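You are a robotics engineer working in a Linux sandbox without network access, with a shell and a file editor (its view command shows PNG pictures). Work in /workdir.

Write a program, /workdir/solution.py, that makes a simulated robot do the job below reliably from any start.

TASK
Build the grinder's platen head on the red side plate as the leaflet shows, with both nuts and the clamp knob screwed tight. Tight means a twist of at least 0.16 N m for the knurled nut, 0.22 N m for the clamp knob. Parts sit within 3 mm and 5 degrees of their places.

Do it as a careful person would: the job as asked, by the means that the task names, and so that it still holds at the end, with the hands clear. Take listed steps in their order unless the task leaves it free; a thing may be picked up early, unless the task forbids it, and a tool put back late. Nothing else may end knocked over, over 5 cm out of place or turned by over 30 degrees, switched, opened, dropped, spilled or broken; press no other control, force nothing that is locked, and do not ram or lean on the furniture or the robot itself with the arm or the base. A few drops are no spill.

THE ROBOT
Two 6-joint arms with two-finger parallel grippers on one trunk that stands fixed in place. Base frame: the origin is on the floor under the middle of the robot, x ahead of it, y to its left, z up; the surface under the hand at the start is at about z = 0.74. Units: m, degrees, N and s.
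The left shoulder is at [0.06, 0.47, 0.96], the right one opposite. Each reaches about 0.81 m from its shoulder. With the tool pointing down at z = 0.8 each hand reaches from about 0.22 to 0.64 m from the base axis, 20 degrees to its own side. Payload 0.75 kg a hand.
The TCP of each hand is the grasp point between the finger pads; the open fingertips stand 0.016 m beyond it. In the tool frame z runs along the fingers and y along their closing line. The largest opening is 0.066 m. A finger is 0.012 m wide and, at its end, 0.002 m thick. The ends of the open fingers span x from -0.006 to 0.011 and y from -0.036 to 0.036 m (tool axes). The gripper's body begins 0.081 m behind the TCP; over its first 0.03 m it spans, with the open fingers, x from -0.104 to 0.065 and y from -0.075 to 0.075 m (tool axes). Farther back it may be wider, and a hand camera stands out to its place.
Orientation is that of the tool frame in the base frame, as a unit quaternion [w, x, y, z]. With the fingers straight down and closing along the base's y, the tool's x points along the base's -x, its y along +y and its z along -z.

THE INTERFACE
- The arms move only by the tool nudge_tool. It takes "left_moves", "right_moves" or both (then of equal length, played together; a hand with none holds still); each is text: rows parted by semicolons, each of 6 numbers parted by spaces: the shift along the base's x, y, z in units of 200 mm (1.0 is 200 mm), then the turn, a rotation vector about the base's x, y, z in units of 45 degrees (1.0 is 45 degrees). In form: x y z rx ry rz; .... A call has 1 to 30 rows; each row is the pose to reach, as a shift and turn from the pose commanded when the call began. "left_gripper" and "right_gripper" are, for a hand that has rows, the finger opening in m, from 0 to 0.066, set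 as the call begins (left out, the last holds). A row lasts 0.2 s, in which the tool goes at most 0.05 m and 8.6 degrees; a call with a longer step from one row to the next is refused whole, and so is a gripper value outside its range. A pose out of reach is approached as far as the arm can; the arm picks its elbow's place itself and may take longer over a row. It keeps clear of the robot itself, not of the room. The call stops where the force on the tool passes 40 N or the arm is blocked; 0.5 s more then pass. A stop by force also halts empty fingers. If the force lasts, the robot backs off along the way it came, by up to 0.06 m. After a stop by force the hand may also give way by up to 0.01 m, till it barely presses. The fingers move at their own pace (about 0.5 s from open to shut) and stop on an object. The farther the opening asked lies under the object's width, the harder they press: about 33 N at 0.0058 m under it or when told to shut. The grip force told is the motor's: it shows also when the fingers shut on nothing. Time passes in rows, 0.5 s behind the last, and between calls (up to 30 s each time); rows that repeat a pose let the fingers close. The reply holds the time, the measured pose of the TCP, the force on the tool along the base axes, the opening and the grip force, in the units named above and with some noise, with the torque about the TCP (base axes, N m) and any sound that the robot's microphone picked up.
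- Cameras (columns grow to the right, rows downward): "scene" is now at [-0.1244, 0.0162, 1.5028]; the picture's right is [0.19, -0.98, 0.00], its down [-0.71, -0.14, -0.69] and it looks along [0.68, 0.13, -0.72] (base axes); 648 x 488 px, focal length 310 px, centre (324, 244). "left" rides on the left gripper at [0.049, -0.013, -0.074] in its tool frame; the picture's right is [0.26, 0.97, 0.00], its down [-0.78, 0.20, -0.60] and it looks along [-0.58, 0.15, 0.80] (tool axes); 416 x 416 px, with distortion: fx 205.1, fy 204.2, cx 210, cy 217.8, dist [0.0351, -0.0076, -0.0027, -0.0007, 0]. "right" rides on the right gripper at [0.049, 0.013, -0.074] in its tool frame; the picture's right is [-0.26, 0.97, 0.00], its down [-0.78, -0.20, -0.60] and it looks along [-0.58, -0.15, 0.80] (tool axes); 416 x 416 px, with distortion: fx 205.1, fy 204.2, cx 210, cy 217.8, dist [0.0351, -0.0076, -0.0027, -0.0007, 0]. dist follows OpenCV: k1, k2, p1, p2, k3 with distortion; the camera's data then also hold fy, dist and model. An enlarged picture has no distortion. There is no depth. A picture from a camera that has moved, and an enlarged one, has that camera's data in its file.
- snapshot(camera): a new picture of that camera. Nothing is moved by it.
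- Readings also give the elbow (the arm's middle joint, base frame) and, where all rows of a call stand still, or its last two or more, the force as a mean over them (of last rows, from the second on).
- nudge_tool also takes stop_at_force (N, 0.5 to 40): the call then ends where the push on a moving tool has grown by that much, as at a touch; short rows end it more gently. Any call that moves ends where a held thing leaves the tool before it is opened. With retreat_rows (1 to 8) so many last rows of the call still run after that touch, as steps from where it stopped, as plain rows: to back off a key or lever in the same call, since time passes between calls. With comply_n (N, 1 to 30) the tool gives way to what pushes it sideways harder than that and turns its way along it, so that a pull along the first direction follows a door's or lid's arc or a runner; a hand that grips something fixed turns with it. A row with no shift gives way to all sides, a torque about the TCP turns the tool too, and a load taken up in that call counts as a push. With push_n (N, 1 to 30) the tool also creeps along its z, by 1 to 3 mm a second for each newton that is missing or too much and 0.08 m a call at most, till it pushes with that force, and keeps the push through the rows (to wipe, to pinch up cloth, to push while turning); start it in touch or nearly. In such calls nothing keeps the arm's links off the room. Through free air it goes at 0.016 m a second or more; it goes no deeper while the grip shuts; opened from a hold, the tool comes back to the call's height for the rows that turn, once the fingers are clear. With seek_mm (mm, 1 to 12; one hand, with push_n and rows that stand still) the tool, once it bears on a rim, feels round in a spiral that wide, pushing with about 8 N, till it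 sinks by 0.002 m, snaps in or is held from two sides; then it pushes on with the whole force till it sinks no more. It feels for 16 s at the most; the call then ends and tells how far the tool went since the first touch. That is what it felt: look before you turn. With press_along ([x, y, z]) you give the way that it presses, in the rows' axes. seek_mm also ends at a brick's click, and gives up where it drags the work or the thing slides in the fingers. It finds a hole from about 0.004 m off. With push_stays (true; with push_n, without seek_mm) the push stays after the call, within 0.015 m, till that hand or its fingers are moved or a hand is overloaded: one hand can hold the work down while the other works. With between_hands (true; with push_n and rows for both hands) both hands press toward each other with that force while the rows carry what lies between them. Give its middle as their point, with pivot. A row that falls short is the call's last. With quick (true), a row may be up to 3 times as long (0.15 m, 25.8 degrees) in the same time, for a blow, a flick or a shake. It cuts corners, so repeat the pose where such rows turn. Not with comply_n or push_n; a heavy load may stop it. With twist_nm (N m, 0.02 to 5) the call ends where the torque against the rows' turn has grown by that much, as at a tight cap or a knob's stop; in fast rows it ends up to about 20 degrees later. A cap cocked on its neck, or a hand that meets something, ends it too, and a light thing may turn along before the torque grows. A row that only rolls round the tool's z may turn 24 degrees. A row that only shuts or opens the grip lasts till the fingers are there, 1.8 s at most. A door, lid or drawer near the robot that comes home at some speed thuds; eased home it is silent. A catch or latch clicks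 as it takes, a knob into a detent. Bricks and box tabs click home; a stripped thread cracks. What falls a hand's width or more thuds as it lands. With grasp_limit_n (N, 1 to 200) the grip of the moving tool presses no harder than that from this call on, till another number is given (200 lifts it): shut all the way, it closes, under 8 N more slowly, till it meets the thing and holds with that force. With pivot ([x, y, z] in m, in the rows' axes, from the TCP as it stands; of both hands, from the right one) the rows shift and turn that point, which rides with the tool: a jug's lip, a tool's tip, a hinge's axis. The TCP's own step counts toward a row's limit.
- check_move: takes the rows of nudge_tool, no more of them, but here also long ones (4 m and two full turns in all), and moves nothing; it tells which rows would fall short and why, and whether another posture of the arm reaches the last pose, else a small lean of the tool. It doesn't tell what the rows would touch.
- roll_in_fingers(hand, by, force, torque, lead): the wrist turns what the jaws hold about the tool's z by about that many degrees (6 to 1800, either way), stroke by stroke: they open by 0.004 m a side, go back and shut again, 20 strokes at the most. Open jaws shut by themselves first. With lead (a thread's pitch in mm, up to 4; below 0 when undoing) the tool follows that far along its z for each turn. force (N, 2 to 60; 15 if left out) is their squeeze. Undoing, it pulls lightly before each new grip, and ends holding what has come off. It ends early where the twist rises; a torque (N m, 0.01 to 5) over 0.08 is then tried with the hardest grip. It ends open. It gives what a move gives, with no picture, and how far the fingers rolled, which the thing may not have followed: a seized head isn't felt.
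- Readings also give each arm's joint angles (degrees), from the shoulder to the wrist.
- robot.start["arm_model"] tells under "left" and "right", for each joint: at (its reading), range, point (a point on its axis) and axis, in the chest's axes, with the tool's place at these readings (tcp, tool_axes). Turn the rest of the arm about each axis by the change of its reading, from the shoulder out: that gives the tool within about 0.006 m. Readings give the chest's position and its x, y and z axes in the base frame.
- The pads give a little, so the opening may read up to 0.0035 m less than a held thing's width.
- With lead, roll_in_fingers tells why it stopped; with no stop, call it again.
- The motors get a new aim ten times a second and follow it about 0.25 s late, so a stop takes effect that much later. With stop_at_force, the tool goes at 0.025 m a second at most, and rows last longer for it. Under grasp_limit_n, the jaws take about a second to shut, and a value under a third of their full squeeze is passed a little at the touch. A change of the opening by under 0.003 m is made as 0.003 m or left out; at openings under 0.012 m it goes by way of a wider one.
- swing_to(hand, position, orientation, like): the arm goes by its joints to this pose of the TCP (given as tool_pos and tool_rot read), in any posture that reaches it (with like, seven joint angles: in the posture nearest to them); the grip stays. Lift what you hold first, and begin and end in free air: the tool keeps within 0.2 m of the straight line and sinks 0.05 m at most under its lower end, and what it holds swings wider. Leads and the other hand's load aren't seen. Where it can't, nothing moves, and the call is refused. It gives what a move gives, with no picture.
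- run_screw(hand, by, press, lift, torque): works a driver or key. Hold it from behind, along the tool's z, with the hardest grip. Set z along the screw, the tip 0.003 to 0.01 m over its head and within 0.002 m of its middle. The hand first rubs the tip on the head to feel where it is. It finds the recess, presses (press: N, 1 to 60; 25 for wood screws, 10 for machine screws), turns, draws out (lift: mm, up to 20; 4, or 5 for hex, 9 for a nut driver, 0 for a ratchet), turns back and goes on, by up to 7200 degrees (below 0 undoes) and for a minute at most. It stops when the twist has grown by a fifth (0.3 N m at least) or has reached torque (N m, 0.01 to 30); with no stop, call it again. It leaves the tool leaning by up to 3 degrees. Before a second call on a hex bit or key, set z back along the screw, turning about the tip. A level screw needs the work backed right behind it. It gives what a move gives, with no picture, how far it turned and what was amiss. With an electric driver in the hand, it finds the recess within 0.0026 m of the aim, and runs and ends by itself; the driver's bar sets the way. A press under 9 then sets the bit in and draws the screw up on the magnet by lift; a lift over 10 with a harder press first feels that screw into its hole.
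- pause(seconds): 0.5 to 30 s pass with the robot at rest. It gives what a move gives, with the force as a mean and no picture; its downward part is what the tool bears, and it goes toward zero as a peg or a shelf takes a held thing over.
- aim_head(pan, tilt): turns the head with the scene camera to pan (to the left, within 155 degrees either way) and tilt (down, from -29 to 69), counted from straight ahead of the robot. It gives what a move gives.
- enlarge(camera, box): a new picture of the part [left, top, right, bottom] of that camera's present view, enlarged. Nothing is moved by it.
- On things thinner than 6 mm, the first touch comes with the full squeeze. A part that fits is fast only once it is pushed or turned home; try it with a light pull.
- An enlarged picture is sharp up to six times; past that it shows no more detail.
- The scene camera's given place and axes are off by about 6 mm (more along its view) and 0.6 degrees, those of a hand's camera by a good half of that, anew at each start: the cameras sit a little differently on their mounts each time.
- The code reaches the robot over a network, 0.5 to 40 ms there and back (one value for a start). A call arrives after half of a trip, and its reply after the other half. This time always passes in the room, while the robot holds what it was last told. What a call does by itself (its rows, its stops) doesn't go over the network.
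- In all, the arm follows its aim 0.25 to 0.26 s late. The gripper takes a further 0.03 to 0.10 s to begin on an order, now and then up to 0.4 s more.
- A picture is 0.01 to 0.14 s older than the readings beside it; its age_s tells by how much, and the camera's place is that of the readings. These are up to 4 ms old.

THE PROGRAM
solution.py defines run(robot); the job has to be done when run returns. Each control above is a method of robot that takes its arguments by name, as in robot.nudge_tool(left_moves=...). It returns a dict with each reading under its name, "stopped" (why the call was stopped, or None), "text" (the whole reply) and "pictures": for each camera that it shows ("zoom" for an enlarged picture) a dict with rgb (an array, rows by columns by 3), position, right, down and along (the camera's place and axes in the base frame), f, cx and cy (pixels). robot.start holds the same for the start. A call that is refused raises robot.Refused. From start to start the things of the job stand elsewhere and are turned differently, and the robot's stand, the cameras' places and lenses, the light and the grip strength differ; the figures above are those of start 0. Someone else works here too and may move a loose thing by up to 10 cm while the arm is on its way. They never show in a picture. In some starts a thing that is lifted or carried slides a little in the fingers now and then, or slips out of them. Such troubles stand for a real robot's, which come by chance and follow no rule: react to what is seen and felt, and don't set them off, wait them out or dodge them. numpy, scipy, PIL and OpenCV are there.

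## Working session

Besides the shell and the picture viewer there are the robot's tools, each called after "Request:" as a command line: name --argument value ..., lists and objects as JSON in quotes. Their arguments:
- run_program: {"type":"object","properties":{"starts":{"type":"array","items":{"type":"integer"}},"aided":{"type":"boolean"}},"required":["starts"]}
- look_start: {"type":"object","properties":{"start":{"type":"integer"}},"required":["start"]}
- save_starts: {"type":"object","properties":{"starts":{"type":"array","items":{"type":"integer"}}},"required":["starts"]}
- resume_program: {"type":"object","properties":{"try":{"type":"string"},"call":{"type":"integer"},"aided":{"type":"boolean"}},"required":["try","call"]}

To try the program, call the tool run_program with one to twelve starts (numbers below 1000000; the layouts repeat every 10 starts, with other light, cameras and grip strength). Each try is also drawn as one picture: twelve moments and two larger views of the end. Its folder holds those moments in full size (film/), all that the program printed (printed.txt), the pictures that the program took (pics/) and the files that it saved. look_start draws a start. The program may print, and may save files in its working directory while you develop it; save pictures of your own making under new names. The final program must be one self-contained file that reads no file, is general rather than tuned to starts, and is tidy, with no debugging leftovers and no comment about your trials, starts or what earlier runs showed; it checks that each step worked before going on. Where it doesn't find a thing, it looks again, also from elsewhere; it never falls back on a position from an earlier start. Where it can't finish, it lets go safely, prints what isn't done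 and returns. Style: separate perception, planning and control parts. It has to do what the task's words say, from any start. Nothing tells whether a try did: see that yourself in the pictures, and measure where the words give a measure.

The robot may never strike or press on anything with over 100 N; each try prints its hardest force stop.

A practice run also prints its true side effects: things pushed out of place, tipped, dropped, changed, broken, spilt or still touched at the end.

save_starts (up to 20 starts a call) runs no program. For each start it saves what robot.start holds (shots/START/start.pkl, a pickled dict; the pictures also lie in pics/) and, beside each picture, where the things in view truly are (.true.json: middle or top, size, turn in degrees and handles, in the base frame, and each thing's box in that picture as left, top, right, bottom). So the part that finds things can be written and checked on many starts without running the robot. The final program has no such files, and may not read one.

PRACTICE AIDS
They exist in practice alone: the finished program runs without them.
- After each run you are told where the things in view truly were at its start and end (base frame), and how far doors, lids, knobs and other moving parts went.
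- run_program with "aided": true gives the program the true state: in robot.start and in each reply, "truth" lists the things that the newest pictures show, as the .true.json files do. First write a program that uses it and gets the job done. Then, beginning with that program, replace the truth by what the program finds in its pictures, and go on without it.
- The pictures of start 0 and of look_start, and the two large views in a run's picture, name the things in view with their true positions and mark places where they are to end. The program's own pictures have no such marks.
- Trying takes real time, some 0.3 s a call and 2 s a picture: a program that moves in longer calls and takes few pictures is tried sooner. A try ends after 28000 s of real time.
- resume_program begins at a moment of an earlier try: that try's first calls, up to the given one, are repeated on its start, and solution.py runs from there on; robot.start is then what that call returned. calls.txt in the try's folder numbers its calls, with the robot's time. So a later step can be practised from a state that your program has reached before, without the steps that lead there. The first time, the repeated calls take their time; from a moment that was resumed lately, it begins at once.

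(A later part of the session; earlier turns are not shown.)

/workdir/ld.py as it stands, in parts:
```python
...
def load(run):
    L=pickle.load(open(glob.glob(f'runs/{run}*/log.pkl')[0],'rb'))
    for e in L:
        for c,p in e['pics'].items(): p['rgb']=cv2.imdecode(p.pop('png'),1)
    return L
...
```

Request:
run_program --starts '[400,401,402,403,404,405,406,407,408,409]' --aided true

```text
start 400: the program ran to its end; ended at 2328 s after 1281 calls; force stops 0; side effects: none; picture: runs/028_start400/film.png
truly, at the start (base frame, m): short spacer middle [0.409, 0.233, 0.763], turned -96.0 degrees; sealed bearing middle [0.422, 0.357, 0.762], turned -96.0 degrees; distance sleeve middle [0.452, -0.095, 0.775], turned -93.0 degrees; rubber tyred wheel middle [0.382, -0.292, 0.764], turned -77.0 degrees; sealed bearing middle [0.484, 0.35, 0.762], turned -96.0 degrees; thrust washer middle [0.546, 0.344, 0.759], turned -96.0 degrees; short spacer middle [0.471, 0.227, 0.763], turned -96.0 degrees; sealed bearing middle [0.416, 0.295, 0.762], turned -96.0 degrees; distance sleeve middle [0.449, -0.157, 0.775], turned -93.0 degrees; blue idler wheel middle [0.639, -0.301, 0.764], turned -71.0 degrees; sealed bearing middle [0.478, 0.289, 0.762], turned -96.0 degrees; thrust washer middle [0.539, 0.282, 0.759], turned -96.0 degrees; flat platen middle [0.652, -0.174, 0.772], turned -96.0 degrees; knurled nut middle [0.391, -0.092, 0.764], turned -93.0 degrees; knurled nut middle [0.387, -0.154, 0.764], turned -93.0 degrees; clamp knob middle [0.533, 0.221, 0.795], turned -96.0 degrees
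truly, at the end (base frame, m): short spacer middle [0.49, -0.09, 0.802], turned 167.0 degrees; sealed bearing middle [0.49, -0.09, 0.813], turned 177.0 degrees; distance sleeve middle [0.49, -0.09, 0.836], turned -61.0 degrees; rubber tyred wheel middle [0.49, 0.09, 0.836], turned 2.0 degrees; short spacer middle [0.49, 0.09, 0.802], turned -109.0 degrees; sealed bearing middle [0.49, -0.09, 0.859], turned -178.0 degrees; distance sleeve middle [0.49, 0.09, 0.836], turned 27.0 degrees; blue idler wheel middle [0.49, -0.089, 0.836], turned -90.0 degrees; sealed bearing middle [0.49, 0.09, 0.813], turned -117.0 degrees; thrust washer middle [0.49, -0.09, 0.867], turned -122.0 degrees; flat platen middle [0.493, 0.001, 0.828], turned -91.0 degrees; knurled nut middle [0.49, 0.09, 0.877], turned -24.0 degrees; knurled nut middle [0.49, -0.09, 0.877], turned -50.0 degrees; clamp knob middle [0.504, 0.0, 0.842], turned -129.0 degrees; bearing board middle [0.477, 0.289, 0.755], turned -96.0 degrees
The platen head is built.

start 401: the program ran to its end; ended at 2198 s after 1235 calls; force stops 0; side effects: none; picture: runs/028_start401/film.png
truly, at the start (base frame, m): short spacer middle [0.37, 0.104, 0.763], turned -67.0 degrees; sealed bearing middle [0.32, 0.218, 0.762], turned -67.0 degrees; distance sleeve middle [0.518, -0.158, 0.775], turned -110.0 degrees; rubber tyred wheel middle [0.498, -0.313, 0.764], turned -117.0 degrees; sealed bearing middle [0.377, 0.243, 0.762], turned -67.0 degrees; short spacer middle [0.427, 0.129, 0.763], turned -67.0 degrees; sealed bearing middle [0.345, 0.161, 0.762], turned -67.0 degrees; distance sleeve middle [0.497, -0.216, 0.775], turned -110.0 degrees; blue idler wheel middle [0.606, -0.333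, 0.764], turned -127.0 degrees; sealed bearing middle [0.402, 0.186, 0.762], turned -67.0 degrees; thrust washer middle [0.459, 0.21, 0.759], turned -67.0 degrees; flat platen middle [0.657, -0.168, 0.772], turned -86.0 degrees; knurled nut middle [0.46, -0.136, 0.764], turned -110.0 degrees; knurled nut middle [0.439, -0.195, 0.764], turned -110.0 degrees; clamp knob middle [0.484, 0.154, 0.795], turned -67.0 degrees; bearing board middle [0.402, 0.186, 0.755], turned -67.0 degrees
truly, at the end (base frame, m): short spacer middle [0.49, 0.09, 0.802], turned -56.0 degrees; sealed bearing middle [0.49, -0.09, 0.859], turned -142.0 degrees; rubber tyred wheel middle [0.49, 0.09, 0.836], turned -57.0 degrees; sealed bearing middle [0.49, 0.09, 0.859], turned -80.0 degrees; short spacer middle [0.49, -0.09, 0.802], turned -68.0 degrees; sealed bearing middle [0.49, -0.09, 0.813], turned -78.0 degrees; distance sleeve middle [0.49, 0.09, 0.836], turned -29.0 degrees; blue idler wheel middle [0.49, -0.091, 0.836], turned -148.0 degrees; sealed bearing middle [0.49, 0.09, 0.813], turned -67.0 degrees; thrust washer middle [0.49, 0.09, 0.867], turned -77.0 degrees; flat platen middle [0.494, 0.0, 0.828], turned -90.0 degrees; knurled nut middle [0.49, -0.09, 0.877], turned -60.0 degrees; knurled nut middle [0.49, 0.09, 0.877], turned 20.0 degrees; clamp knob middle [0.504, 0.0, 0.842], turned -88.0 degrees
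The platen head is built.

start 402: the program ran to its end; ended at 2125 s after 1183 calls; force stops 0; side effects: none; picture: runs/028_start402/film.png
truly, at the start (base frame, m): short spacer middle [0.483, 0.184, 0.763], turned -98.0 degrees; sealed bearing middle [0.499, 0.306, 0.762], turned -98.0 degrees; distance sleeve middle [0.438, -0.114, 0.775], turned -58.0 degrees; rubber tyred wheel middle [0.499, -0.318, 0.764], turned -96.0 degrees; sealed bearing middle [0.561, 0.298, 0.762], turned -98.0 degrees; thrust washer middle [0.622, 0.29, 0.759], turned -98.0 degrees; short spacer middle [0.544, 0.175, 0.763], turned -98.0 degrees; sealed bearing middle [0.491, 0.245, 0.762], turned -98.0 degrees; distance sleeve middle [0.471, -0.167, 0.775], turned -58.0 degrees; blue idler wheel middle [0.611, -0.374, 0.764], turned -60.0 degrees; sealed bearing middle [0.553, 0.237, 0.762], turned -98.0 degrees; thrust washer middle [0.614, 0.228, 0.759], turned -98.0 degrees; flat platen middle [0.616, -0.199, 0.772], turned -87.0 degrees; knurled nut middle [0.385, -0.147, 0.764], turned -58.0 degrees; knurled nut middle [0.418, -0.2, 0.764], turned -58.0 degrees; clamp knob middle [0.606, 0.167, 0.795], turned -98.0 degrees
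truly, at the end (base frame, m): short spacer middle [0.49, -0.09, 0.802], turned 176.0 degrees; sealed bearing middle [0.49, 0.09, 0.813], turned -119.0 degrees; distance sleeve middle [0.49, 0.09, 0.836], turned -50.0 degrees; rubber tyred wheel middle [0.49, 0.09, 0.836], turned 12.0 degrees; sealed bearing middle [0.49, -0.09, 0.859], turned -165.0 degrees; thrust washer middle [0.49, -0.09, 0.867], turned -152.0 degrees; short spacer middle [0.49, 0.09, 0.802], turned -111.0 degrees; sealed bearing middle [0.49, -0.09, 0.813], turned 165.0 degrees; blue idler wheel middle [0.491, -0.09, 0.836], turned -75.0 degrees; sealed bearing middle [0.49, 0.09, 0.859], turned -100.0 degrees; thrust washer middle [0.49, 0.09, 0.867], turned -86.0 degrees; flat platen middle [0.494, 0.001, 0.828], turned -90.0 degrees; knurled nut middle [0.49, 0.09, 0.877], turned 20.0 degrees; knurled nut middle [0.49, -0.09, 0.877], turned -9.0 degrees; clamp knob middle [0.504, 0.0, 0.842], turned -114.0 degrees
The platen head is built.

start 403: the program ran to its end; ended at 2247 s after 1235 calls; force stops 1, the hardest at 40 N; side effects: none; picture: runs/028_start403/film.png
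truly, at the start (base frame, m): short spacer middle [0.437, 0.353, 0.763], turned -126.0 degrees; sealed bearing middle [0.51, 0.454, 0.762], turned -126.0 degrees; distance sleeve middle [0.532, -0.072, 0.775], turned -118.0 degrees; rubber tyred wheel middle [0.414, -0.253, 0.764], turned -57.0 degrees; sealed bearing middle [0.56, 0.418, 0.762], turned -126.0 degrees; thrust washer middle [0.61, 0.381, 0.759], turned -126.0 degrees; short spacer middle [0.487, 0.317, 0.763], turned -126.0 degrees; sealed bearing middle [0.474, 0.404, 0.762], turned -126.0 degrees; distance sleeve middle [0.504, -0.127, 0.775], turned -118.0 degrees; blue idler wheel middle [0.658, -0.241, 0.764], turned -77.0 degrees; sealed bearing middle [0.524, 0.367, 0.762], turned -126.0 degrees; thrust washer middle [0.574, 0.331, 0.759], turned -126.0 degrees; flat platen middle [0.628, -0.129, 0.772], turned -97.0 degrees; knurled nut middle [0.478, -0.043, 0.764], turned -118.0 degrees; knurled nut middle [0.449, -0.098, 0.764], turned -118.0 degrees; clamp knob middle [0.538, 0.281, 0.795], turned -126.0 degrees
truly, at the end (base frame, m): rubber tyred wheel middle [0.49, 0.19, 0.836], turned 10.0 degrees; thrust washer middle [0.49, 0.01, 0.867], turned -163.0 degrees; short spacer middle [0.49, 0.19, 0.802], turned -139.0 degrees; blue idler wheel middle [0.491, 0.01, 0.836], turned -27.0 degrees; sealed bearing middle [0.49, 0.01, 0.859], turned 168.0 degrees; thrust washer middle [0.49, 0.19, 0.867], turned -69.0 degrees; flat platen middle [0.493, 0.099, 0.828], turned -90.0 degrees; knurled nut middle [0.49, 0.01, 0.877], turned -90.0 degrees; knurled nut middle [0.49, 0.19, 0.877], turned -8.0 degrees; clamp knob middle [0.504, 0.1, 0.842], turned -131.0 degrees; bearing board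 middle [0.523, 0.367, 0.755], turned -126.0 degrees
The platen head is built.

start 404: the program ran to its end; ended at 2144 s after 1244 calls; force stops 0; side effects: none; picture: runs/028_start404/film.png
truly, at the start (base frame, m): short spacer middle [0.374, 0.353, 0.763], turned -119.0 degrees; sealed bearing middle [0.434, 0.462, 0.762], turned -119.0 degrees; distance sleeve middle [0.476, -0.078, 0.775], turned -107.0 degrees; rubber tyred wheel middle [0.613, -0.274, 0.764], turned -116.0 degrees; sealed bearing middle [0.488, 0.432, 0.762], turned -119.0 degrees; thrust washer middle [0.542, 0.402, 0.759], turned -119.0 degrees; short spacer middle [0.428, 0.323, 0.763], turned -119.0 degrees; sealed bearing middle [0.404, 0.408, 0.762], turned -119.0 degrees; distance sleeve middle [0.458, -0.137, 0.775], turned -107.0 degrees; blue idler wheel middle [0.575, -0.178, 0.764], turned -100.0 degrees; sealed bearing middle [0.458, 0.378, 0.762], turned -119.0 degrees; thrust washer middle [0.512, 0.348, 0.759], turned -119.0 degrees; flat platen middle [0.679, -0.15, 0.772], turned -111.0 degrees; knurled nut middle [0.417, -0.059, 0.764], turned -107.0 degrees; knurled nut middle [0.399, -0.118, 0.764], turned -107.0 degrees; clamp knob middle [0.482, 0.293, 0.795], turned -119.0 degrees
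truly, at the end (base frame, m): short spacer middle [0.49, 0.19, 0.802], turned -132.0 degrees; sealed bearing middle [0.49, 0.19, 0.813], turned -152.0 degrees; distance sleeve middle [0.49, 0.19, 0.836], turned -140.0 degrees; rubber tyred wheel middle [0.49, 0.189, 0.836], turned -57.0 degrees; thrust washer middle [0.49, 0.01, 0.867], turned -154.0 degrees; short spacer middle [0.49, 0.01, 0.802], turned -117.0 degrees; sealed bearing middle [0.49, 0.01, 0.859], turned 156.0 degrees; distance sleeve middle [0.49, 0.01, 0.836], turned -87.0 degrees; blue idler wheel middle [0.49, 0.01, 0.836], turned -60.0 degrees; sealed bearing middle [0.49, 0.19, 0.859], turned -129.0 degrees; thrust washer middle [0.49, 0.19, 0.867], turned -169.0 degrees; flat platen middle [0.494, 0.1, 0.828], turned -90.0 degrees; knurled nut middle [0.49, 0.19, 0.877], turned -40.0 degrees; knurled nut middle [0.49, 0.01, 0.877], turned -55.0 degrees; clamp knob middle [0.504, 0.1, 0.842], turned -120.0 degrees; bearing board middle [0.456, 0.379, 0.755], turned -119.0 degrees
The platen head is built.

start 405: the program ran to its end; ended at 1123 s after 622 calls; force stops 0; side effects: none; picture: runs/028_start405/film.png
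truly, at the start (base frame, m): short spacer middle [0.473, 0.218, 0.763], turned -73.0 degrees; sealed bearing middle [0.437, 0.336, 0.762], turned -73.0 degrees; distance sleeve middle [0.576, -0.195, 0.775], turned -120.0 degrees; rubber tyred wheel middle [0.342, -0.33, 0.764], turned -124.0 degrees; sealed bearing middle [0.496, 0.354, 0.762], turned -73.0 degrees; thrust washer middle [0.556, 0.373, 0.759], turned -73.0 degrees; short spacer middle [0.533, 0.236, 0.763], turned -73.0 degrees; sealed bearing middle [0.455, 0.277, 0.762], turned -73.0 degrees; distance sleeve middle [0.545, -0.248, 0.775], turned -120.0 degrees; blue idler wheel middle [0.562, -0.344, 0.764], turned -59.0 degrees; sealed bearing middle [0.514, 0.295, 0.762], turned -73.0 degrees; thrust washer middle [0.574, 0.313, 0.759], turned -73.0 degrees; flat platen middle [0.706, -0.24, 0.772], turned -79.0 degrees; knurled nut middle [0.522, -0.164, 0.764], turned -120.0 degrees; knurled nut middle [0.491, -0.217, 0.764], turned -120.0 degrees; clamp knob middle [0.592, 0.254, 0.795], turned -73.0 degrees
truly, at the end (base frame, m): short spacer middle [0.49, 0.09, 0.802], turned -83.0 degrees; sealed bearing middle [0.49, -0.09, 0.813], turned -161.0 degrees; rubber tyred wheel middle [0.491, 0.09, 0.836], turned -64.0 degrees; short spacer middle [0.49, -0.09, 0.802], turned 158.0 degrees; sealed bearing middle [0.49, -0.09, 0.859], turned 158.0 degrees; blue idler wheel middle [0.491, -0.09, 0.836], turned -77.0 degrees; sealed bearing middle [0.49, 0.09, 0.813], turned -93.0 degrees; thrust washer middle [0.476, -0.025, 0.742], turned -114.0 degrees; flat platen middle [0.706, -0.24, 0.772], turned -79.0 degrees; knurled nut middle [0.522, -0.164, 0.764], turned -120.0 degrees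; knurled nut middle [0.491, -0.217, 0.764], turned -120.0 degrees; clamp knob middle [0.59, 0.255, 0.795], turned -72.0 degrees
Stopped: no hand gets at the washer.
Not done: the washer on the right axle.
Not done: the nut on the left axle.
Not done: the nut on the right axle.
Not done: the platen on its pins.
Not done: the clamp knob on the stud.

start 406: the program ran to its end; ended at 2106 s after 1203 calls; force stops 1, the hardest at 40 N; side effects: none; picture: runs/028_start406/film.png
truly, at the start (base frame, m): short spacer middle [0.459, 0.346, 0.763], turned -118.0 degrees; sealed bearing middle [0.516, 0.456, 0.762], turned -118.0 degrees; distance sleeve middle [0.47, -0.067, 0.775], turned -105.0 degrees; rubber tyred wheel middle [0.518, -0.302, 0.764], turned -92.0 degrees; sealed bearing middle [0.571, 0.427, 0.762], turned -118.0 degrees; thrust washer middle [0.626, 0.398, 0.759], turned -118.0 degrees; short spacer middle [0.514, 0.317, 0.763], turned -118.0 degrees; sealed bearing middle [0.488, 0.401, 0.762], turned -118.0 degrees; distance sleeve middle [0.454, -0.127, 0.775], turned -105.0 degrees; blue idler wheel middle [0.626, -0.263, 0.764], turned -109.0 degrees; sealed bearing middle [0.543, 0.372, 0.762], turned -118.0 degrees; thrust washer middle [0.598, 0.343, 0.759], turned -118.0 degrees; flat platen middle [0.613, -0.08, 0.772], turned -87.0 degrees; knurled nut middle [0.41, -0.051, 0.764], turned -105.0 degrees; knurled nut middle [0.394, -0.111, 0.764], turned -105.0 degrees; clamp knob middle [0.569, 0.288, 0.795], turned -118.0 degrees
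truly, at the end (base frame, m): short spacer middle [0.49, 0.19, 0.802], turned -131.0 degrees; sealed bearing middle [0.49, 0.19, 0.859], turned -149.0 degrees; rubber tyred wheel middle [0.49, 0.19, 0.836], turned -29.0 degrees; sealed bearing middle [0.49, 0.01, 0.859], turned 162.0 degrees; thrust washer middle [0.49, 0.19, 0.867], turned -89.0 degrees; short spacer middle [0.49, 0.01, 0.802], turned -177.0 degrees; distance sleeve middle [0.49, 0.01, 0.836], turned -107.0 degrees; blue idler wheel middle [0.489, 0.01, 0.836], turned -57.0 degrees; sealed bearing middle [0.49, 0.01, 0.813], turned -176.0 degrees; thrust washer middle [0.49, 0.01, 0.867], turned -122.0 degrees; flat platen middle [0.493, 0.099, 0.828], turned -90.0 degrees; knurled nut middle [0.49, 0.19, 0.877], turned -38.0 degrees; knurled nut middle [0.49, 0.01, 0.877], turned -52.0 degrees; clamp knob middle [0.504, 0.1, 0.842], turned -135.0 degrees; bearing board middle [0.542, 0.372, 0.755], turned -118.0 degrees
The platen head is built.

start 407: the program ran to its end; ended at 2012 s after 1146 calls; force stops 0; side effects: none; picture: runs/028_start407/film.png
truly, at the start (base frame, m): short spacer middle [0.399, 0.28, 0.763], turned -74.0 degrees; sealed bearing middle [0.365, 0.4, 0.762], turned -74.0 degrees; distance sleeve middle [0.494, -0.029, 0.775], turned -71.0 degrees; rubber tyred wheel middle [0.476, -0.215, 0.764], turned -102.0 degrees; sealed bearing middle [0.424, 0.417, 0.762], turned -74.0 degrees; short spacer middle [0.459, 0.298, 0.763], turned -74.0 degrees; sealed bearing middle [0.382, 0.34, 0.762], turned -74.0 degrees; distance sleeve middle [0.515, -0.088, 0.775], turned -71.0 degrees; blue idler wheel middle [0.567, -0.211, 0.764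], turned -101.0 degrees; sealed bearing middle [0.441, 0.357, 0.762], turned -74.0 degrees; thrust washer middle [0.501, 0.375, 0.759], turned -74.0 degrees; flat platen middle [0.637, -0.076, 0.772], turned -103.0 degrees; knurled nut middle [0.436, -0.05, 0.764], turned -71.0 degrees; knurled nut middle [0.456, -0.108, 0.764], turned -71.0 degrees; clamp knob middle [0.518, 0.315, 0.795], turned -74.0 degrees; sleeve board middle [0.475, -0.069, 0.754], turned -71.0 degrees
truly, at the end (base frame, m): short spacer middle [0.49, 0.19, 0.802], turned -81.0 degrees; sealed bearing middle [0.49, 0.19, 0.859], turned -97.0 degrees; rubber tyred wheel middle [0.491, 0.19, 0.836], turned -34.0 degrees; sealed bearing middle [0.49, 0.01, 0.859], turned -87.0 degrees; short spacer middle [0.49, 0.01, 0.802], turned -80.0 degrees; sealed bearing middle [0.49, 0.19, 0.813], turned -85.0 degrees; blue idler wheel middle [0.49, 0.01, 0.836], turned -76.0 degrees; sealed bearing middle [0.49, 0.01, 0.813], turned -89.0 degrees; thrust washer middle [0.49, 0.01, 0.867], turned -90.0 degrees; flat platen middle [0.493, 0.099, 0.828], turned -90.0 degrees; knurled nut middle [0.49, 0.19, 0.877], turned -10.0 degrees; knurled nut middle [0.49, 0.01, 0.877], turned -2.0 degrees; clamp knob middle [0.504, 0.1, 0.842], turned -72.0 degrees; bearing board middle [0.439, 0.358, 0.755], turned -74.0 degrees
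The platen head is built.

start 408: the program ran to its end; ended at 2152 s after 1234 calls; force stops 0; side effects: none; picture: runs/028_start408/film.png
truly, at the start (base frame, m): short spacer middle [0.466, 0.255, 0.763], turned -81.0 degrees; sealed bearing middle [0.447, 0.377, 0.762], turned -81.0 degrees; distance sleeve middle [0.469, -0.053, 0.775], turned -79.0 degrees; rubber tyred wheel middle [0.491, -0.253, 0.764], turned -79.0 degrees; sealed bearing middle [0.508, 0.387, 0.762], turned -81.0 degrees; thrust washer middle [0.569, 0.397, 0.759], turned -81.0 degrees; short spacer middle [0.528, 0.265, 0.763], turned -81.0 degrees; sealed bearing middle [0.457, 0.316, 0.762], turned -81.0 degrees; distance sleeve middle [0.481, -0.113, 0.775], turned -79.0 degrees; blue idler wheel middle [0.638, -0.213, 0.764], turned -89.0 degrees; sealed bearing middle [0.518, 0.326, 0.762], turned -81.0 degrees; thrust washer middle [0.579, 0.336, 0.759], turned -81.0 degrees; flat platen middle [0.628, -0.078, 0.772], turned -99.0 degrees; knurled nut middle [0.408, -0.064, 0.764], turned -79.0 degrees; knurled nut middle [0.42, -0.125, 0.764], turned -79.0 degrees; clamp knob middle [0.589, 0.274, 0.795], turned -81.0 degrees
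truly, at the end (base frame, m): short spacer middle [0.49, 0.19, 0.802], turned -92.0 degrees; sealed bearing middle [0.49, 0.19, 0.859], turned -103.0 degrees; distance sleeve middle [0.49, 0.19, 0.836], turned -91.0 degrees; rubber tyred wheel middle [0.49, 0.19, 0.836], turned -19.0 degrees; sealed bearing middle [0.49, 0.01, 0.859], turned -98.0 degrees; thrust washer middle [0.49, 0.19, 0.867], turned -52.0 degrees; short spacer middle [0.49, 0.01, 0.802], turned -89.0 degrees; sealed bearing middle [0.49, 0.19, 0.813], turned -92.0 degrees; distance sleeve middle [0.49, 0.01, 0.836], turned -71.0 degrees; blue idler wheel middle [0.49, 0.01, 0.836], turned -39.0 degrees; sealed bearing middle [0.49, 0.01, 0.813], turned -90.0 degrees; thrust washer middle [0.49, 0.01, 0.867], turned -93.0 degrees; flat platen middle [0.493, 0.1, 0.828], turned -90.0 degrees; knurled nut middle [0.49, 0.19, 0.877], turned -2.0 degrees; knurled nut middle [0.49, 0.01, 0.877], turned -25.0 degrees; clamp knob middle [0.504, 0.1, 0.842], turned -98.0 degrees
The platen head is built.

start 409: the program ran to its end; ended at 2251 s after 1289 calls; force stops 0; side effects: none; picture: runs/028_start409/film.png
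truly, at the start (base frame, m): short spacer middle [0.483, 0.274, 0.763], turned -88.0 degrees; sealed bearing middle [0.478, 0.398, 0.762], turned -88.0 degrees; distance sleeve middle [0.49, -0.103, 0.775], turned -120.0 degrees; rubber tyred wheel middle [0.489, -0.298, 0.764], turned -96.0 degrees; sealed bearing middle [0.54, 0.4, 0.762], turned -88.0 degrees; thrust washer middle [0.602, 0.403, 0.759], turned -88.0 degrees; short spacer middle [0.545, 0.276, 0.763], turned -88.0 degrees; sealed bearing middle [0.481, 0.336, 0.762], turned -88.0 degrees; distance sleeve middle [0.459, -0.156, 0.775], turned -120.0 degrees; blue idler wheel middle [0.656, -0.266, 0.764], turned -92.0 degrees; sealed bearing middle [0.542, 0.338, 0.762], turned -88.0 degrees; thrust washer middle [0.604, 0.341, 0.759], turned -88.0 degrees; flat platen middle [0.643, -0.093, 0.772], turned -113.0 degrees; knurled nut middle [0.437, -0.071, 0.764], turned -120.0 degrees; knurled nut middle [0.405, -0.125, 0.764], turned -120.0 degrees; clamp knob middle [0.607, 0.279, 0.795], turned -88.0 degrees
truly, at the end (base frame, m): short spacer middle [0.49, 0.19, 0.802], turned -89.0 degrees; rubber tyred wheel middle [0.49, 0.189, 0.836], turned -18.0 degrees; thrust washer middle [0.49, 0.01, 0.867], turned -133.0 degrees; short spacer middle [0.49, 0.01, 0.802], turned -120.0 degrees; sealed bearing middle [0.49, 0.19, 0.859], turned -103.0 degrees; blue idler wheel middle [0.49, 0.01, 0.836], turned -47.0 degrees; sealed bearing middle [0.49, 0.01, 0.859], turned -124.0 degrees; thrust washer middle [0.49, 0.19, 0.867], turned -59.0 degrees; flat platen middle [0.494, 0.099, 0.828], turned -90.0 degrees; knurled nut middle [0.49, 0.19, 0.877], turned -64.0 degrees; knurled nut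 middle [0.49, 0.01, 0.877], turned -66.0 degrees; clamp knob middle [0.504, 0.1, 0.842], turned -59.0 degrees; bearing board middle [0.542, 0.338, 0.755], turned -88.0 degrees
The platen head is built.
```

```bash
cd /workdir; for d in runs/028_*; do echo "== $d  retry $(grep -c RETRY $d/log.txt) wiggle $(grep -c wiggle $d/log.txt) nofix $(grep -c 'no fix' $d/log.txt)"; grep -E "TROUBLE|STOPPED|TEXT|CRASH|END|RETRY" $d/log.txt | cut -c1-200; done
```

```text
== runs/028_start400  retry 0 wiggle 3 nofix 0
1281 END real 2174 s
== runs/028_start401  retry 0 wiggle 2 nofix 0
1235 END real 2136 s
== runs/028_start402  retry 0 wiggle 3 nofix 0
1183 END real 2193 s
== runs/028_start403  retry 0 wiggle 5 nofix 0
509 STOPPED stopped in row 3 (left hand): the force on the tool passed its limit at 40 N (the readings are from after the stop); the commanded pose is now the measured one
509 TROUBLE the left hand was stopped: stopped in row 3 (left hand): the force on the tool passed its limit at 40 N (the readings are from after the stop); the commanded pose is now the measured one
1235 END real 2186 s
== runs/028_start404  retry 0 wiggle 2 nofix 0
137 STOPPED stopped in row 7 (left hand): the held thing left the tool; the commanded pose is now the measured one
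137 TROUBLE the left hand was stopped: stopped in row 7 (left hand): the held thing left the tool; the commanded pose is now the measured one
429 TROUBLE the bearing is not seated
1244 END real 2196 s
== runs/028_start405  retry 0 wiggle 0 nofix 0
475 STOPPED stopped in row 7 (right hand): the held thing left the tool; the commanded pose is now the measured one
475 TROUBLE the right hand was stopped: stopped in row 7 (right hand): the held thing left the tool; the commanded pose is now the measured one
597 STOPPED stopped in row 19 (right hand): the held thing left the tool; the commanded pose is now the measured one
597 TEXT heard: thud
597 TROUBLE the right hand was stopped: stopped in row 19 (right hand): the held thing left the tool; the commanded pose is now the measured one
620 TROUBLE no hand gets at the washer
620 TROUBLE no hand gets at the washer
620 TROUBLE no hand gets at the washer
620 TROUBLE no hand gets at the washer
620 TROUBLE no hand gets at the washer
620 TROUBLE no hand gets at the washer
620 TROUBLE no hand gets at the washer
622 END real 1363 s
== runs/028_start406  retry 0 wiggle 2 nofix 1
919 STOPPED stopped in row 5 (right hand): the force on the tool passed its limit at 40 N (the readings are from after the stop); the commanded pose is now the measured one
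919 TROUBLE the right hand was stopped: stopped in row 5 (right hand): the force on the tool passed its limit at 40 N (the readings are from after the stop); the commanded pose is now the measured one
1203 END real 2180 s
== runs/028_start407  retry 0 wiggle 2 nofix 0
1146 END real 2046 s
== runs/028_start408  retry 0 wiggle 0 nofix 0
295 TROUBLE the black wheel is not where it was
1234 END real 2135 s
== runs/028_start409  retry 1 wiggle 11 nofix 2
206 STOPPED stopped in row 6 (left hand): the held thing left the tool; the commanded pose is now the measured one
206 TROUBLE the left hand was stopped: stopped in row 6 (left hand): the held thing left the tool; the commanded pose is now the measured one
1047  RETRY
1289 END real 2263 s
```

```bash
cd /workdir && awk '$1>=488 && $1<=530' runs/028_start403/log.txt | cut -c1-220; echo ------; awk '$1>=895 && $1<=945' runs/028_start406/log.txt | cut -c1-220
```

```text
489  at grasp [ 0.5 -0.1  0.3]
490  gripped 29.00 32.40 [1.4 0.2 0.9]
492  look nut 0.96 tint 1.00 [0.7 0.5 0.1] [ 0.0 -0.4 -0.0]
492    truth [-0.1 -0.3  0.6] tilt 1 mine 0.97 at [0.449, -0.095, 0.784]
495  fix 0.83 598 [-0.1  1.2  0.1] [ 0.3  0.1 -0.2]
496  look nut 0.97 tint 1.00 [-0.2 -0.1 -0.0] [-0.1  0.1  0.0]
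496    truth [ 0.3 -1.1 -0.3] tilt 1 mine 0.80 at [0.493, 0.19, 0.899]
500   lower 13.20 [-1.2  1.4 -1.7] drift [0.0 0.0 0.0] 29.00
502   lower 13.20 [-1.5  1.0  0.8] drift [-0.4  0.4 -0.5] 29.00
504   lower 13.20 [-0.7  0.2  0.2] drift [-0.8  0.7 -0.3] 29.00
506   lower 13.20 [-1.6  1.3  0.4] drift [-1.0  0.8 -0.2] 29.00
508   lower 13.20 [-0.6 -0.4 -0.8] drift [-1.5  1.2 -0.1] 28.80
508  at entry [-0.6 -0.4 -0.8]
508    truth [ 1.7 -1.6  0.1] tilt 0 mine 0.32 at [0.491, 0.188, 0.889]
509 STOPPED stopped in row 3 (left hand): the force on the tool passed its limit at 40 N (the readings are from after the stop); the commanded pose is now the measured one
509 TROUBLE the left hand was stopped: stopped in row 3 (left hand): the force on the tool passed its limit at 40 N (the readings are from after the stop); the commanded pose is now the measured one
530  hint 0.76 [436.5 -95.4 760.1] 61.24
------
895   stroke 29 0.00 13.00 [0.43, 0.38, 0.43] 5 4 29.00 [([0.49, 0.01, 0.877], -52.0, 0)]
898  look nut 0.96 tint 1.00 [ 0.9 -0.1 -0.3] [-0.0  0.0 -0.0]
898    truth [ 0.7 -0.0  0.5] tilt 0 mine 0.00 at [0.49, 0.01, 0.877]
900   stroke 30 0.00 13.00 [0.38, 0.43, 0.41] 6 5 29.00 [([0.49, 0.01, 0.877], -52.0, 0)]
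904  look nut 0.99 tint 1.00 [ 0.9 -0.1  0.0] [ 0.1 -0.1 -0.0]
904    truth [ 0.7 -0.0  0.5] tilt 0 mine 0.00 at [0.49, 0.01, 0.877]
904 CARRY platen right cost 10.80 tilt 20.00 24.25 from [619.9 -81.4 740.1] 0.00 to [320.0  40.0 740.0] 0.00 0.00 stroke 0.00
907  look platen 0.88 tint 1.00 [-0.0 -0.4 -1.0] [ 0.0 -0.0 -0.4]
911  look platen 0.87 tint 1.00 [ 0.1  0.3 -0.4] [ 0.0 -0.0  0.0]
914  at grasp [ 0.9 -0.3  0.8]
915  gripped 5.70 31.10 [ 0.1 -0.4 -0.2]
917  look platen 0.85 tint 1.00 [ 0.3 -0.5  0.1] [-0.1 -0.4 -0.5]
917    truth [2.1 1.1 0.5] tilt 14 mine 14.47 at [0.616, -0.079, 0.807]
919 STOPPED stopped in row 5 (right hand): the force on the tool passed its limit at 40 N (the readings are from after the stop); the commanded pose is now the measured one
919 TROUBLE the right hand was stopped: stopped in row 5 (right hand): the force on the tool passed its limit at 40 N (the readings are from after the stop); the commanded pose is now the measured one
939  hint 1.00 [627.0 -79.6 741.7] 0.00
941   close [(0.87, [592, -83, 772], 0), (0.86, [592, -84, 772], 0), (0.58, [591, -61, 773], 0)]
943   second [(0.94, [593, -82, 771], 0)]
943    truth [1.1 0.3 1.2] tilt 0 mine 0.00 at [0.622, -0.079, 0.772]
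943 CARRY platen right cost 18.76 tilt 10.00 23.16 from [629.4 -79.9 738.8] 0.00 to [320.0  40.0 740.0] 0.00 0.00 stroke 0.00
945  look platen 0.81 tint 1.00 [ 0.2 -0.2  0.6] [0.0 0.0 0.1]
```

```bash
cd /workdir && awk '$1>=585' runs/028_start405/log.txt | cut -c1-220; echo ------; awk '$1>=405 && $1<=450' runs/028_start404/log.txt | cut -c1-220; echo -----;  awk '$1>=1020 && $1<=1075' runs/028_start409/log.txt | cut -c1-220
```

```text
588  look washer 0.97 tint 1.00 [-0.1 -0.0  1.0] [-0.0 -0.0  0.0]
590  look washer 0.99 tint 1.00 [-0.4  0.3  0.4] [ 0.0  0.0 -0.0]
593  at grasp [-0.4  0.9  0.3]
594  gripped 22.40 32.80 [0.4 0.8 0.6]
596  look washer 1.00 tint 1.00 [0.6 0.8 0.4] [ 0.1 -0.1  0.0]
596    truth [ 1.4 -1.0 -1.6] tilt 0 mine 0.15 at [0.29, -0.013, 0.767]
597 STOPPED stopped in row 19 (right hand): the held thing left the tool; the commanded pose is now the measured one
597 TEXT heard: thud
597 TROUBLE the right hand was stopped: stopped in row 19 (right hand): the held thing left the tool; the commanded pose is now the measured one
612  hint 1.00 [474.9 -11.5 756.8] 0.00
615   close [(1.0, [488, -12, 743], 0), (1.0, [488, -12, 744], 0), (0.99, [488, -12, 744], 0)]
620   second [(1.0, [485, -11, 744], 0)]
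620    truth [ 3.0 -1.3 -1.7] tilt 180 mine 0.00 at [0.476, -0.025, 0.742]
620 TROUBLE no hand gets at the washer
620 TROUBLE no hand gets at the washer
620 TROUBLE no hand gets at the washer
620 TROUBLE no hand gets at the washer
620 TROUBLE no hand gets at the washer
620 TROUBLE no hand gets at the washer
620 TROUBLE no hand gets at the washer
622 END real 1363 s
------
406  at grasp [ 0.3  0.1 -0.3]
407  gripped 30.30 32.90 [ 0.1 -0.3 -0.2]
409  look bearing 0.96 tint 1.00 [-0.5 -0.3  0.1] [-0.7  1.0  0.0]
409    truth [1.3 0.1 1.4] tilt 1 mine 1.17 at [0.456, 0.378, 0.788]
412  fix 0.91 383 [-0.7  0.6 -0.2] [-0.1 -0.4  0.2]
413  look bearing 0.98 tint 1.00 [-0.0 -0.0  0.1] [-0.3 -0.1 -0.0]
413    truth [ 1.1 -1.0  0.6] tilt 1 mine 0.59 at [0.488, 0.187, 0.906]
416   lower 28.70 [-0.1  0.2 -0.5] drift [0.0 0.0 0.0] 30.30
416  at entry [-0.1  0.2 -0.5]
416    truth [ 1.3 -1.2  0.8] tilt 0 mine 0.15 at [0.491, 0.189, 0.888]
417   lower 24.70 [0.1 0.2 1.3] drift [0.0 0.0 0.0] 30.30
418   lower 20.70 [ 0.3 -0.1  1.1] drift [0.0 0.0 0.0] 30.30
419  look bearing 0.97 tint 1.00 [ 0.0 -0.0 -0.1] [-0.1  0.1  0.0]
419    truth [ 0.9 -0.9  0.3] tilt 0 mine 0.26 at [0.491, 0.189, 0.881]
420   lower 13.30 [-0.0 -0.6  1.4] drift [0.0 0.0 0.0] 30.30
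421   lower 5.90 [-0.0 -0.1  0.8] drift [0.0 0.0 0.0] 30.30
422   lower -1.50 [ 0.4 -0.3  5.5] drift [0.0 0.0 0.0] 30.30
423   wiggle -1.50 [ 0.3 -0.1  4.7] drift [0.0 0.0 0.0] 30.00
424   wiggle -1.50 [0.3 0.0 3.8] drift [0.0 0.0 0.0] 30.00
427  look bearing 0.95 tint 1.00 [-0.7  0.9  3.0] [3.4 3.2 0.0]
427    truth [0.3 0.0 3.0] tilt 5 mine 0.00 at [0.49, 0.19, 0.862]
428  fix 0.95 178 [ 0.1 -0.2  0.1] [-0.1  0.2 -0.1]
429  look bearing 0.94 tint 1.00 [-0.7  0.8  3.0] [ 3.4  3.3 -0.0]
429    truth [0.3 0.0 3.0] tilt 5 mine 0.00 at [0.49, 0.19, 0.862]
429 TROUBLE the bearing is not seated
432  fix 0.88 232 [ 0.6  1.2 -0.0] [-0.2  0.1 -0.1]
433  on pin 0.96 [-0.8  0.8  3.4] 5.12
433 CARRY bearing left cost 6.49 tilt 0.00 5.12 from [489.2 192.0 857.4] 5.12 to [490.0 191.2 854.0] 0.00 -32.80 stroke 0.00
435  look bearing 0.94 tint 1.00 [ 0.3 -0.1 -0.6] [-0.1  0.2  0.0]
438  look bearing 0.96 tint 1.00 [-0.4 -0.2  0.1] [ 0.3 -0.1 -0.0]
440  at grasp [-1.0 -0.1  0.5]
441  gripped 30.30 33.00 [-0.2  0.3  0.5]
443  look bearing 0.96 tint 1.00 [ 0.3 -0.2  0.1] [-1.8 -1.1  0.1]
443    truth [ 0.2 -0.8  1.0] tilt 4 mine 3.97 at [0.489, 0.19, 0.887]
446  fix 0.92 379 [-0.6  0.2  0.1] [-0.2 -0.3  0.1]
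447  look bearing 0.97 tint 1.00 [ 0.0  0.0 -0.0] [-0.0 -0.1  0.0]
447    truth [ 1.5 -1.0  0.5] tilt 1 mine 0.50 at [0.491, 0.189, 0.901]
449   lower 28.70 [ 0.5 -0.5  0.4] drift [0.0 0.0 0.0] 30.30
-----
1021  look platen 0.96 tint 1.00 [ 0.7  2.3 -2.0] [-0.0  0.0 -0.1]
1023  look platen 0.98 tint 1.00 [ 0.1 -0.1 -0.2] [-0.0  0.0  0.1]
1026  at grasp [ 1.1  0.2 -0.4]
1027  gripped 5.70 25.20 [ 0.6  0.1 -0.4]
1029  look platen 0.94 tint 1.00 [ 0.6 -0.4  1.3] [-0.1  0.5 -0.1]
1029    truth [-0.6 -0.3  0.8] tilt 0 mine 0.27 at [0.31, -0.003, 0.8]
1032 no fix 0.95 53
1033  look platen 0.95 tint 1.00 [-0.1  0.0  0.1] [-0.0 -0.4  0.1]
1033    truth [ 0.8 -1.6  0.1] tilt 1 mine 0.44 at [0.495, 0.103, 0.865]
1037   lower 22.00 [ 0.3  1.0 -2.4] drift [0.0 0.0 0.0] 5.70
1039   lower 22.00 [-1.4 -1.0 -0.8] drift [ 0.1  0.3 -0.7] 5.70
1041   lower 22.00 [-0.7 -0.0 -1.4] drift [-0.3  0.0 -1.0] 5.70
1043   lower 22.00 [-0.1 -0.5 -0.9] drift [-0.5 -0.0 -1.4] 5.70
1043  at entry [-0.1 -0.5 -0.9]
1043    truth [ 0.9 -1.6 -0.0] tilt 0 mine 0.10 at [0.494, 0.098, 0.849]
1044   lower 18.00 [ 0.1 -1.2  1.6] drift [-0.5 -0.0 -1.4] 5.70
1045   lower 14.00 [ 0.4 -1.9  5.0] drift [-0.5 -0.0 -1.4] 5.80
1046   wiggle 14.00 [ 0.4 -2.0  5.3] drift [-0.5 -0.0 -1.4] 5.70
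1047   wiggle 14.00 [ 0.5 -1.8  5.4] drift [-0.5 -0.0 -1.4] 5.70
1047  RETRY
1050 no fix 0.77 36
1051  look platen 0.95 tint 1.00 [-0.0  0.8 -0.2] [ 0.3 -0.0  0.2]
1051    truth [ 0.2 -1.1 -0.3] tilt 1 mine 0.74 at [0.494, 0.098, 0.862]
1054   lower 22.00 [ 0.6 -0.2 -0.5] drift [-0.5 -0.0 -1.4] 5.70
1056   lower 22.00 [-0.1  0.2  1.1] drift [-0.4 -0.1 -1.6] 5.70
1056  at entry [-0.1  0.2  1.1]
1056    truth [ 0.9 -1.3 -0.1] tilt 1 mine 0.03 at [0.494, 0.099, 0.851]
1057   lower 18.00 [0.1 0.1 1.5] drift [-0.4 -0.1 -1.6] 5.70
1058   lower 14.00 [0.3 0.0 5.0] drift [-0.4 -0.1 -1.6] 5.70
1059   wiggle 14.00 [ 0.4 -0.2  5.5] drift [-0.4 -0.1 -1.6] 5.70
1060   wiggle 14.00 [0.3 0.1 1.2] drift [-0.4 -0.1 -1.6] 5.70
1061  look platen 0.94 tint 1.00 [-0.3  0.3 -0.2] [0.4 0.3 0.0]
1061    truth [ 0.7 -1.4 -0.0] tilt 1 mine 0.56 at [0.494, 0.099, 0.843]
1062   lower 6.25 [-0.0  0.4 -1.2] drift [-0.4 -0.1 -1.6] 5.70
1063   lower -1.50 [0.2 0.3 2.4] drift [-0.4 -0.1 -1.6] 5.70
1067  fix 0.81 147 [ 0.7 -1.4  1.0] [-0.0  0.1  0.1]
1068  look platen 0.92 tint 1.00 [ 0.6 -0.8  0.5] [-0.4  0.2  0.0]
1068    truth [ 0.8 -1.0 -0.0] tilt 0 mine 0.00 at [0.494, 0.099, 0.828]
1068 CARRY clamp knob left cost 10.24 tilt 15.00 15.00 from [606.2 284.5 757.2] 0.00 to [505.0 105.1 804.0] 0.00 11.08 stroke 100.00
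1071  look clamp knob 0.98 tint 1.00 [-0.5  0.6  0.2] [-0.0 -0.0  0.0]
1074  look clamp knob 0.95 tint 1.00 [-0.2  0.0 -0.2] [-0.0 -0.0 -0.0]
1075  at grasp [-0.9 -0.3 -0.7]
```

```bash
cd /workdir && cat > an14.py <<'EOF'
import pickle,sys,numpy as np
import sol
np.set_printoptions(suppress=True,precision=1,linewidth=200)
class U(pickle.Unpickler):
    def find_class(s,m,n):
        try: return super().find_class(m,n)
        except Exception: return getattr(sol,n)
L=U(open(f'runs/{sys.argv[1]}/log.pkl','rb')).load()
a,b=int(sys.argv[2]),int(sys.argv[3])
for e in L:
    if e['what']=='follow' and a<=e['call']<=b:
        s=e['side'];r=e['reply']
        print(e['call'],s,'n',e['n'],'q',e['q']/sol.DEG,'F',r[s+'_ft_force'],'T',r[s+'_ft_torque'],'pos',r[s+'_tool_pos'],'err',e['err'][:3]*1000)
EOF
python3 an14.py 028_start403 490 515; python3 an14.py 028_start406 910 925; sed -n '505,515p' runs/028_start403/calls.txt | cut -c1-400; sed -n '916,922p' runs/028_start406/calls.txt | cut -c1-900
```

```text
491 left n 6 q [ 61.3  64.2  40.5 -26.3  47.7  46. ] F [3.6, -8.9, -3.8] T [-0.09, -0.02, 0.01] pos [0.4454, -0.097, 0.7985] err [-1.9  3.3 -6. ]
493 left n 22 q [ 46.9  32.5  78.2 -40.3  70.3 100.1] F [1.5, -2.3, -1.5] T [0.04, 0.06, 0.03] pos [0.4936, 0.1848, 0.9173] err [ 3.  -0.  -4.9]
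497 left n 1 q [ 46.9  31.9  78.5 -40.2  70.1 100.3] F [1.9, -2.6, -1.1] T [0.1, 0.01, -0.04] pos [0.493, 0.185, 0.9207] err [ 2.3  1.1 -1.5]
498 left n 1 q [ 47.2  31.8  78.5 -40.3  70.1 100.7] F [3.5, -3.5, -0.2] T [0.02, 0.06, -0.01] pos [0.4914, 0.1829, 0.9214] err [ 0.8 -1.  -0.8]
499 left n 1 q [ 47.2  31.4  79.  -40.3  70.  100.7] F [2.7, -2.1, -1.0] T [0.05, 0.07, 0.0] pos [0.4904, 0.1841, 0.9223] err [-0.2  0.2  0.1]
500 left n 5 q [ 47.2  32.5  80.5 -41.   68.3 102.4] F [-1.5, 1.5, 0.2] T [0.05, -0.04, 0.02] pos [0.4896, 0.185, 0.9059] err [-1.2  1.4 -1.7]
501 left n 3 q [ 47.2  31.2  78.8 -40.3  70.2 100.7] F [1.5, -2.2, -1.6] T [-0.05, -0.04, -0.01] pos [0.4907, 0.1834, 0.9252] err [-0.2 -0.1  2.5]
502 left n 5 q [ 47.2  32.4  80.  -40.6  68.8 102. ] F [1.6, -0.1, 2.1] T [0.06, 0.09, 0.0] pos [0.4893, 0.1847, 0.9085] err [-1.9  1.5  0.3]
503 left n 2 q [ 47.3  31.8  78.3 -40.1  70.3 100.6] F [4.6, -4.1, -1.6] T [0.06, 0.05, 0.02] pos [0.4914, 0.1818, 0.9224] err [-0.  -1.4 -0. ]
504 left n 5 q [ 47.2  32.5  80.1 -40.8  68.4 102.3] F [0.5, 0.1, 0.9] T [0.01, 0.11, -0.03] pos [0.49, 0.1839, 0.9079] err [-1.6  0.9 -0. ]
505 left n 2 q [ 47.2  31.5  78.6 -40.3  70.4 100.9] F [0.3, -1.5, -2.1] T [-0.01, -0.08, -0.01] pos [0.4909, 0.1833, 0.9238] err [-0.7  0.2  1.4]
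506 left n 5 q [ 47.2  32.4  80.3 -40.8  68.7 102.3] F [1.7, -1.7, 1.8] T [0.08, 0.1, 0.0] pos [0.4892, 0.1849, 0.908] err [-2.7  2.1  0.2]
507 left n 2 q [ 47.2  31.7  78.6 -40.2  70.1 100.7] F [3.5, -3.0, 0.0] T [-0.06, 0.0, -0.07] pos [0.4912, 0.1823, 0.9219] err [-1.  -0.4 -0.4]
508 left n 5 q [ 47.2  32.8  79.6 -40.6  68.8 102.1] F [1.0, -0.3, 0.5] T [0.03, 0.1, -0.01] pos [0.4902, 0.1833, 0.9069] err [-2.1  0.8 -0.9]
512 left n 22 q [ 61.6  63.7  41.2 -26.7  46.7  47.1] F [1.8, -4.3, -1.7] T [0.0, 0.06, 0.04] pos [0.4431, -0.1012, 0.8025] err [-2.9 -0.5 -0.9]
513 left n 2 q [ 61.4  64.5  40.5 -26.9  46.2  47.1] F [-3.3, 5.9, -1.1] T [-0.04, -0.02, -0.01] pos [0.4462, -0.1016, 0.7979] err [ 0.3 -0.8  3.5]
514 left n 1 q [ 61.4  64.5  41.4 -26.8  45.6  47. ] F [0.6, 0.0, -1.8] T [0.0, 0.04, 0.0] pos [0.4444, -0.1, 0.7929] err [-1.5  0.7 -1.6]
515 left n 1 q [ 61.3  64.6  40.6 -26.7  46.   47.1] F [-1.0, 0.6, -0.6] T [0.1, 0.04, 0.07] pos [0.4461, -0.1011, 0.7957] err [ 0.2 -0.4  1.3]
910 right n 1 q [ 32.9  56.6  45.5  13.2  56.7 -65.3] F [1.6, 0.5, 0.3] T [-0.01, 0.08, -0.06] pos [0.5847, -0.085, 0.8305] err [ 1.  -0.2  1.8]
912 right n 1 q [ 32.9  56.7  46.5  13.3  55.5 -65.5] F [3.8, 1.9, -1.0] T [-0.03, 0.08, 0.0] pos [0.5842, -0.0854, 0.8244] err [ 0.5 -0.8  0.1]
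913 right n 4 q [ 33.   59.1  47.5  13.8  52.6 -66.3] F [0.0, -0.2, -1.3] T [0.04, -0.07, -0.01] pos [0.5831, -0.0857, 0.7952] err [-0.7 -1.1 -3.1]
914 right n 1 q [ 32.9  58.8  47.4  13.9  52.4 -66.3] F [6.9, 3.8, -1.3] T [-0.06, 0.06, -0.02] pos [0.5846, -0.085, 0.799] err [ 0.9 -0.3  0.8]
916 right n 6 q [ 33.   56.7  46.1  13.3  55.8 -65.4] F [1.3, 0.4, -7.6] T [0.04, 0.01, 0.01] pos [0.5844, -0.0841, 0.8274] err [0.7 0.9 4.3]
918 right n 9 q [ 29.7  63.3  26.1  18.7  81.6 -62.2] F [5.8, 2.4, -5.3] T [-0.02, 0.04, 0.07] pos [0.5717, -0.1045, 0.8579] err [3.1 0.3 4.3]
922 right n 9 q [ 33.1  56.5  46.5  13.   55.7 -65.6] F [-4.8, -2.6, -4.6] T [0.04, 0.04, 0.04] pos [0.5835, -0.0845, 0.8262] err [-0.2  0.   3. ]
923 right n 2 q [ 33.1  57.3  47.3  13.6  54.4 -66.1] F [7.6, 4.8, -6.6] T [-0.04, 0.19, 0.03] pos [0.5818, -0.0846, 0.8139] err [-2.  -0.  -0.4]
924 right n 1 q [ 33.   57.3  47.3  13.4  54.1 -65.8] F [6.0, 4.7, -5.9] T [-0.07, 0.14, 0.02] pos [0.5833, -0.0848, 0.8143] err [-0.4 -0.2  0.1]
925 right n 4 q [ 33.1  58.7  47.3  13.5  52.4 -65.8] F [-5.0, -3.4, -2.9] T [-0.03, 0.2, -0.02] pos [0.5849, -0.0842, 0.8009] err [1.3 0.4 1.7]
505 819.1 s nudge_tool
506 820.9 s nudge_tool
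507 822.4 s nudge_tool
508 824.1 s nudge_tool
509 825.1 s nudge_tool
510 826.4 s nudge_tool
511 827.2 s swing_to
512 832.8 s nudge_tool
513 834.4 s nudge_tool
514 835.8 s nudge_tool
515 837.1 s nudge_tool
916 1558.6 s nudge_tool
917 1558.6 s enlarge
918 1562.0 s nudge_tool
919 1563.6 s nudge_tool
920 1564.9 s nudge_tool
921 1565.7 s swing_to
922 1568.6 s nudge_tool
```

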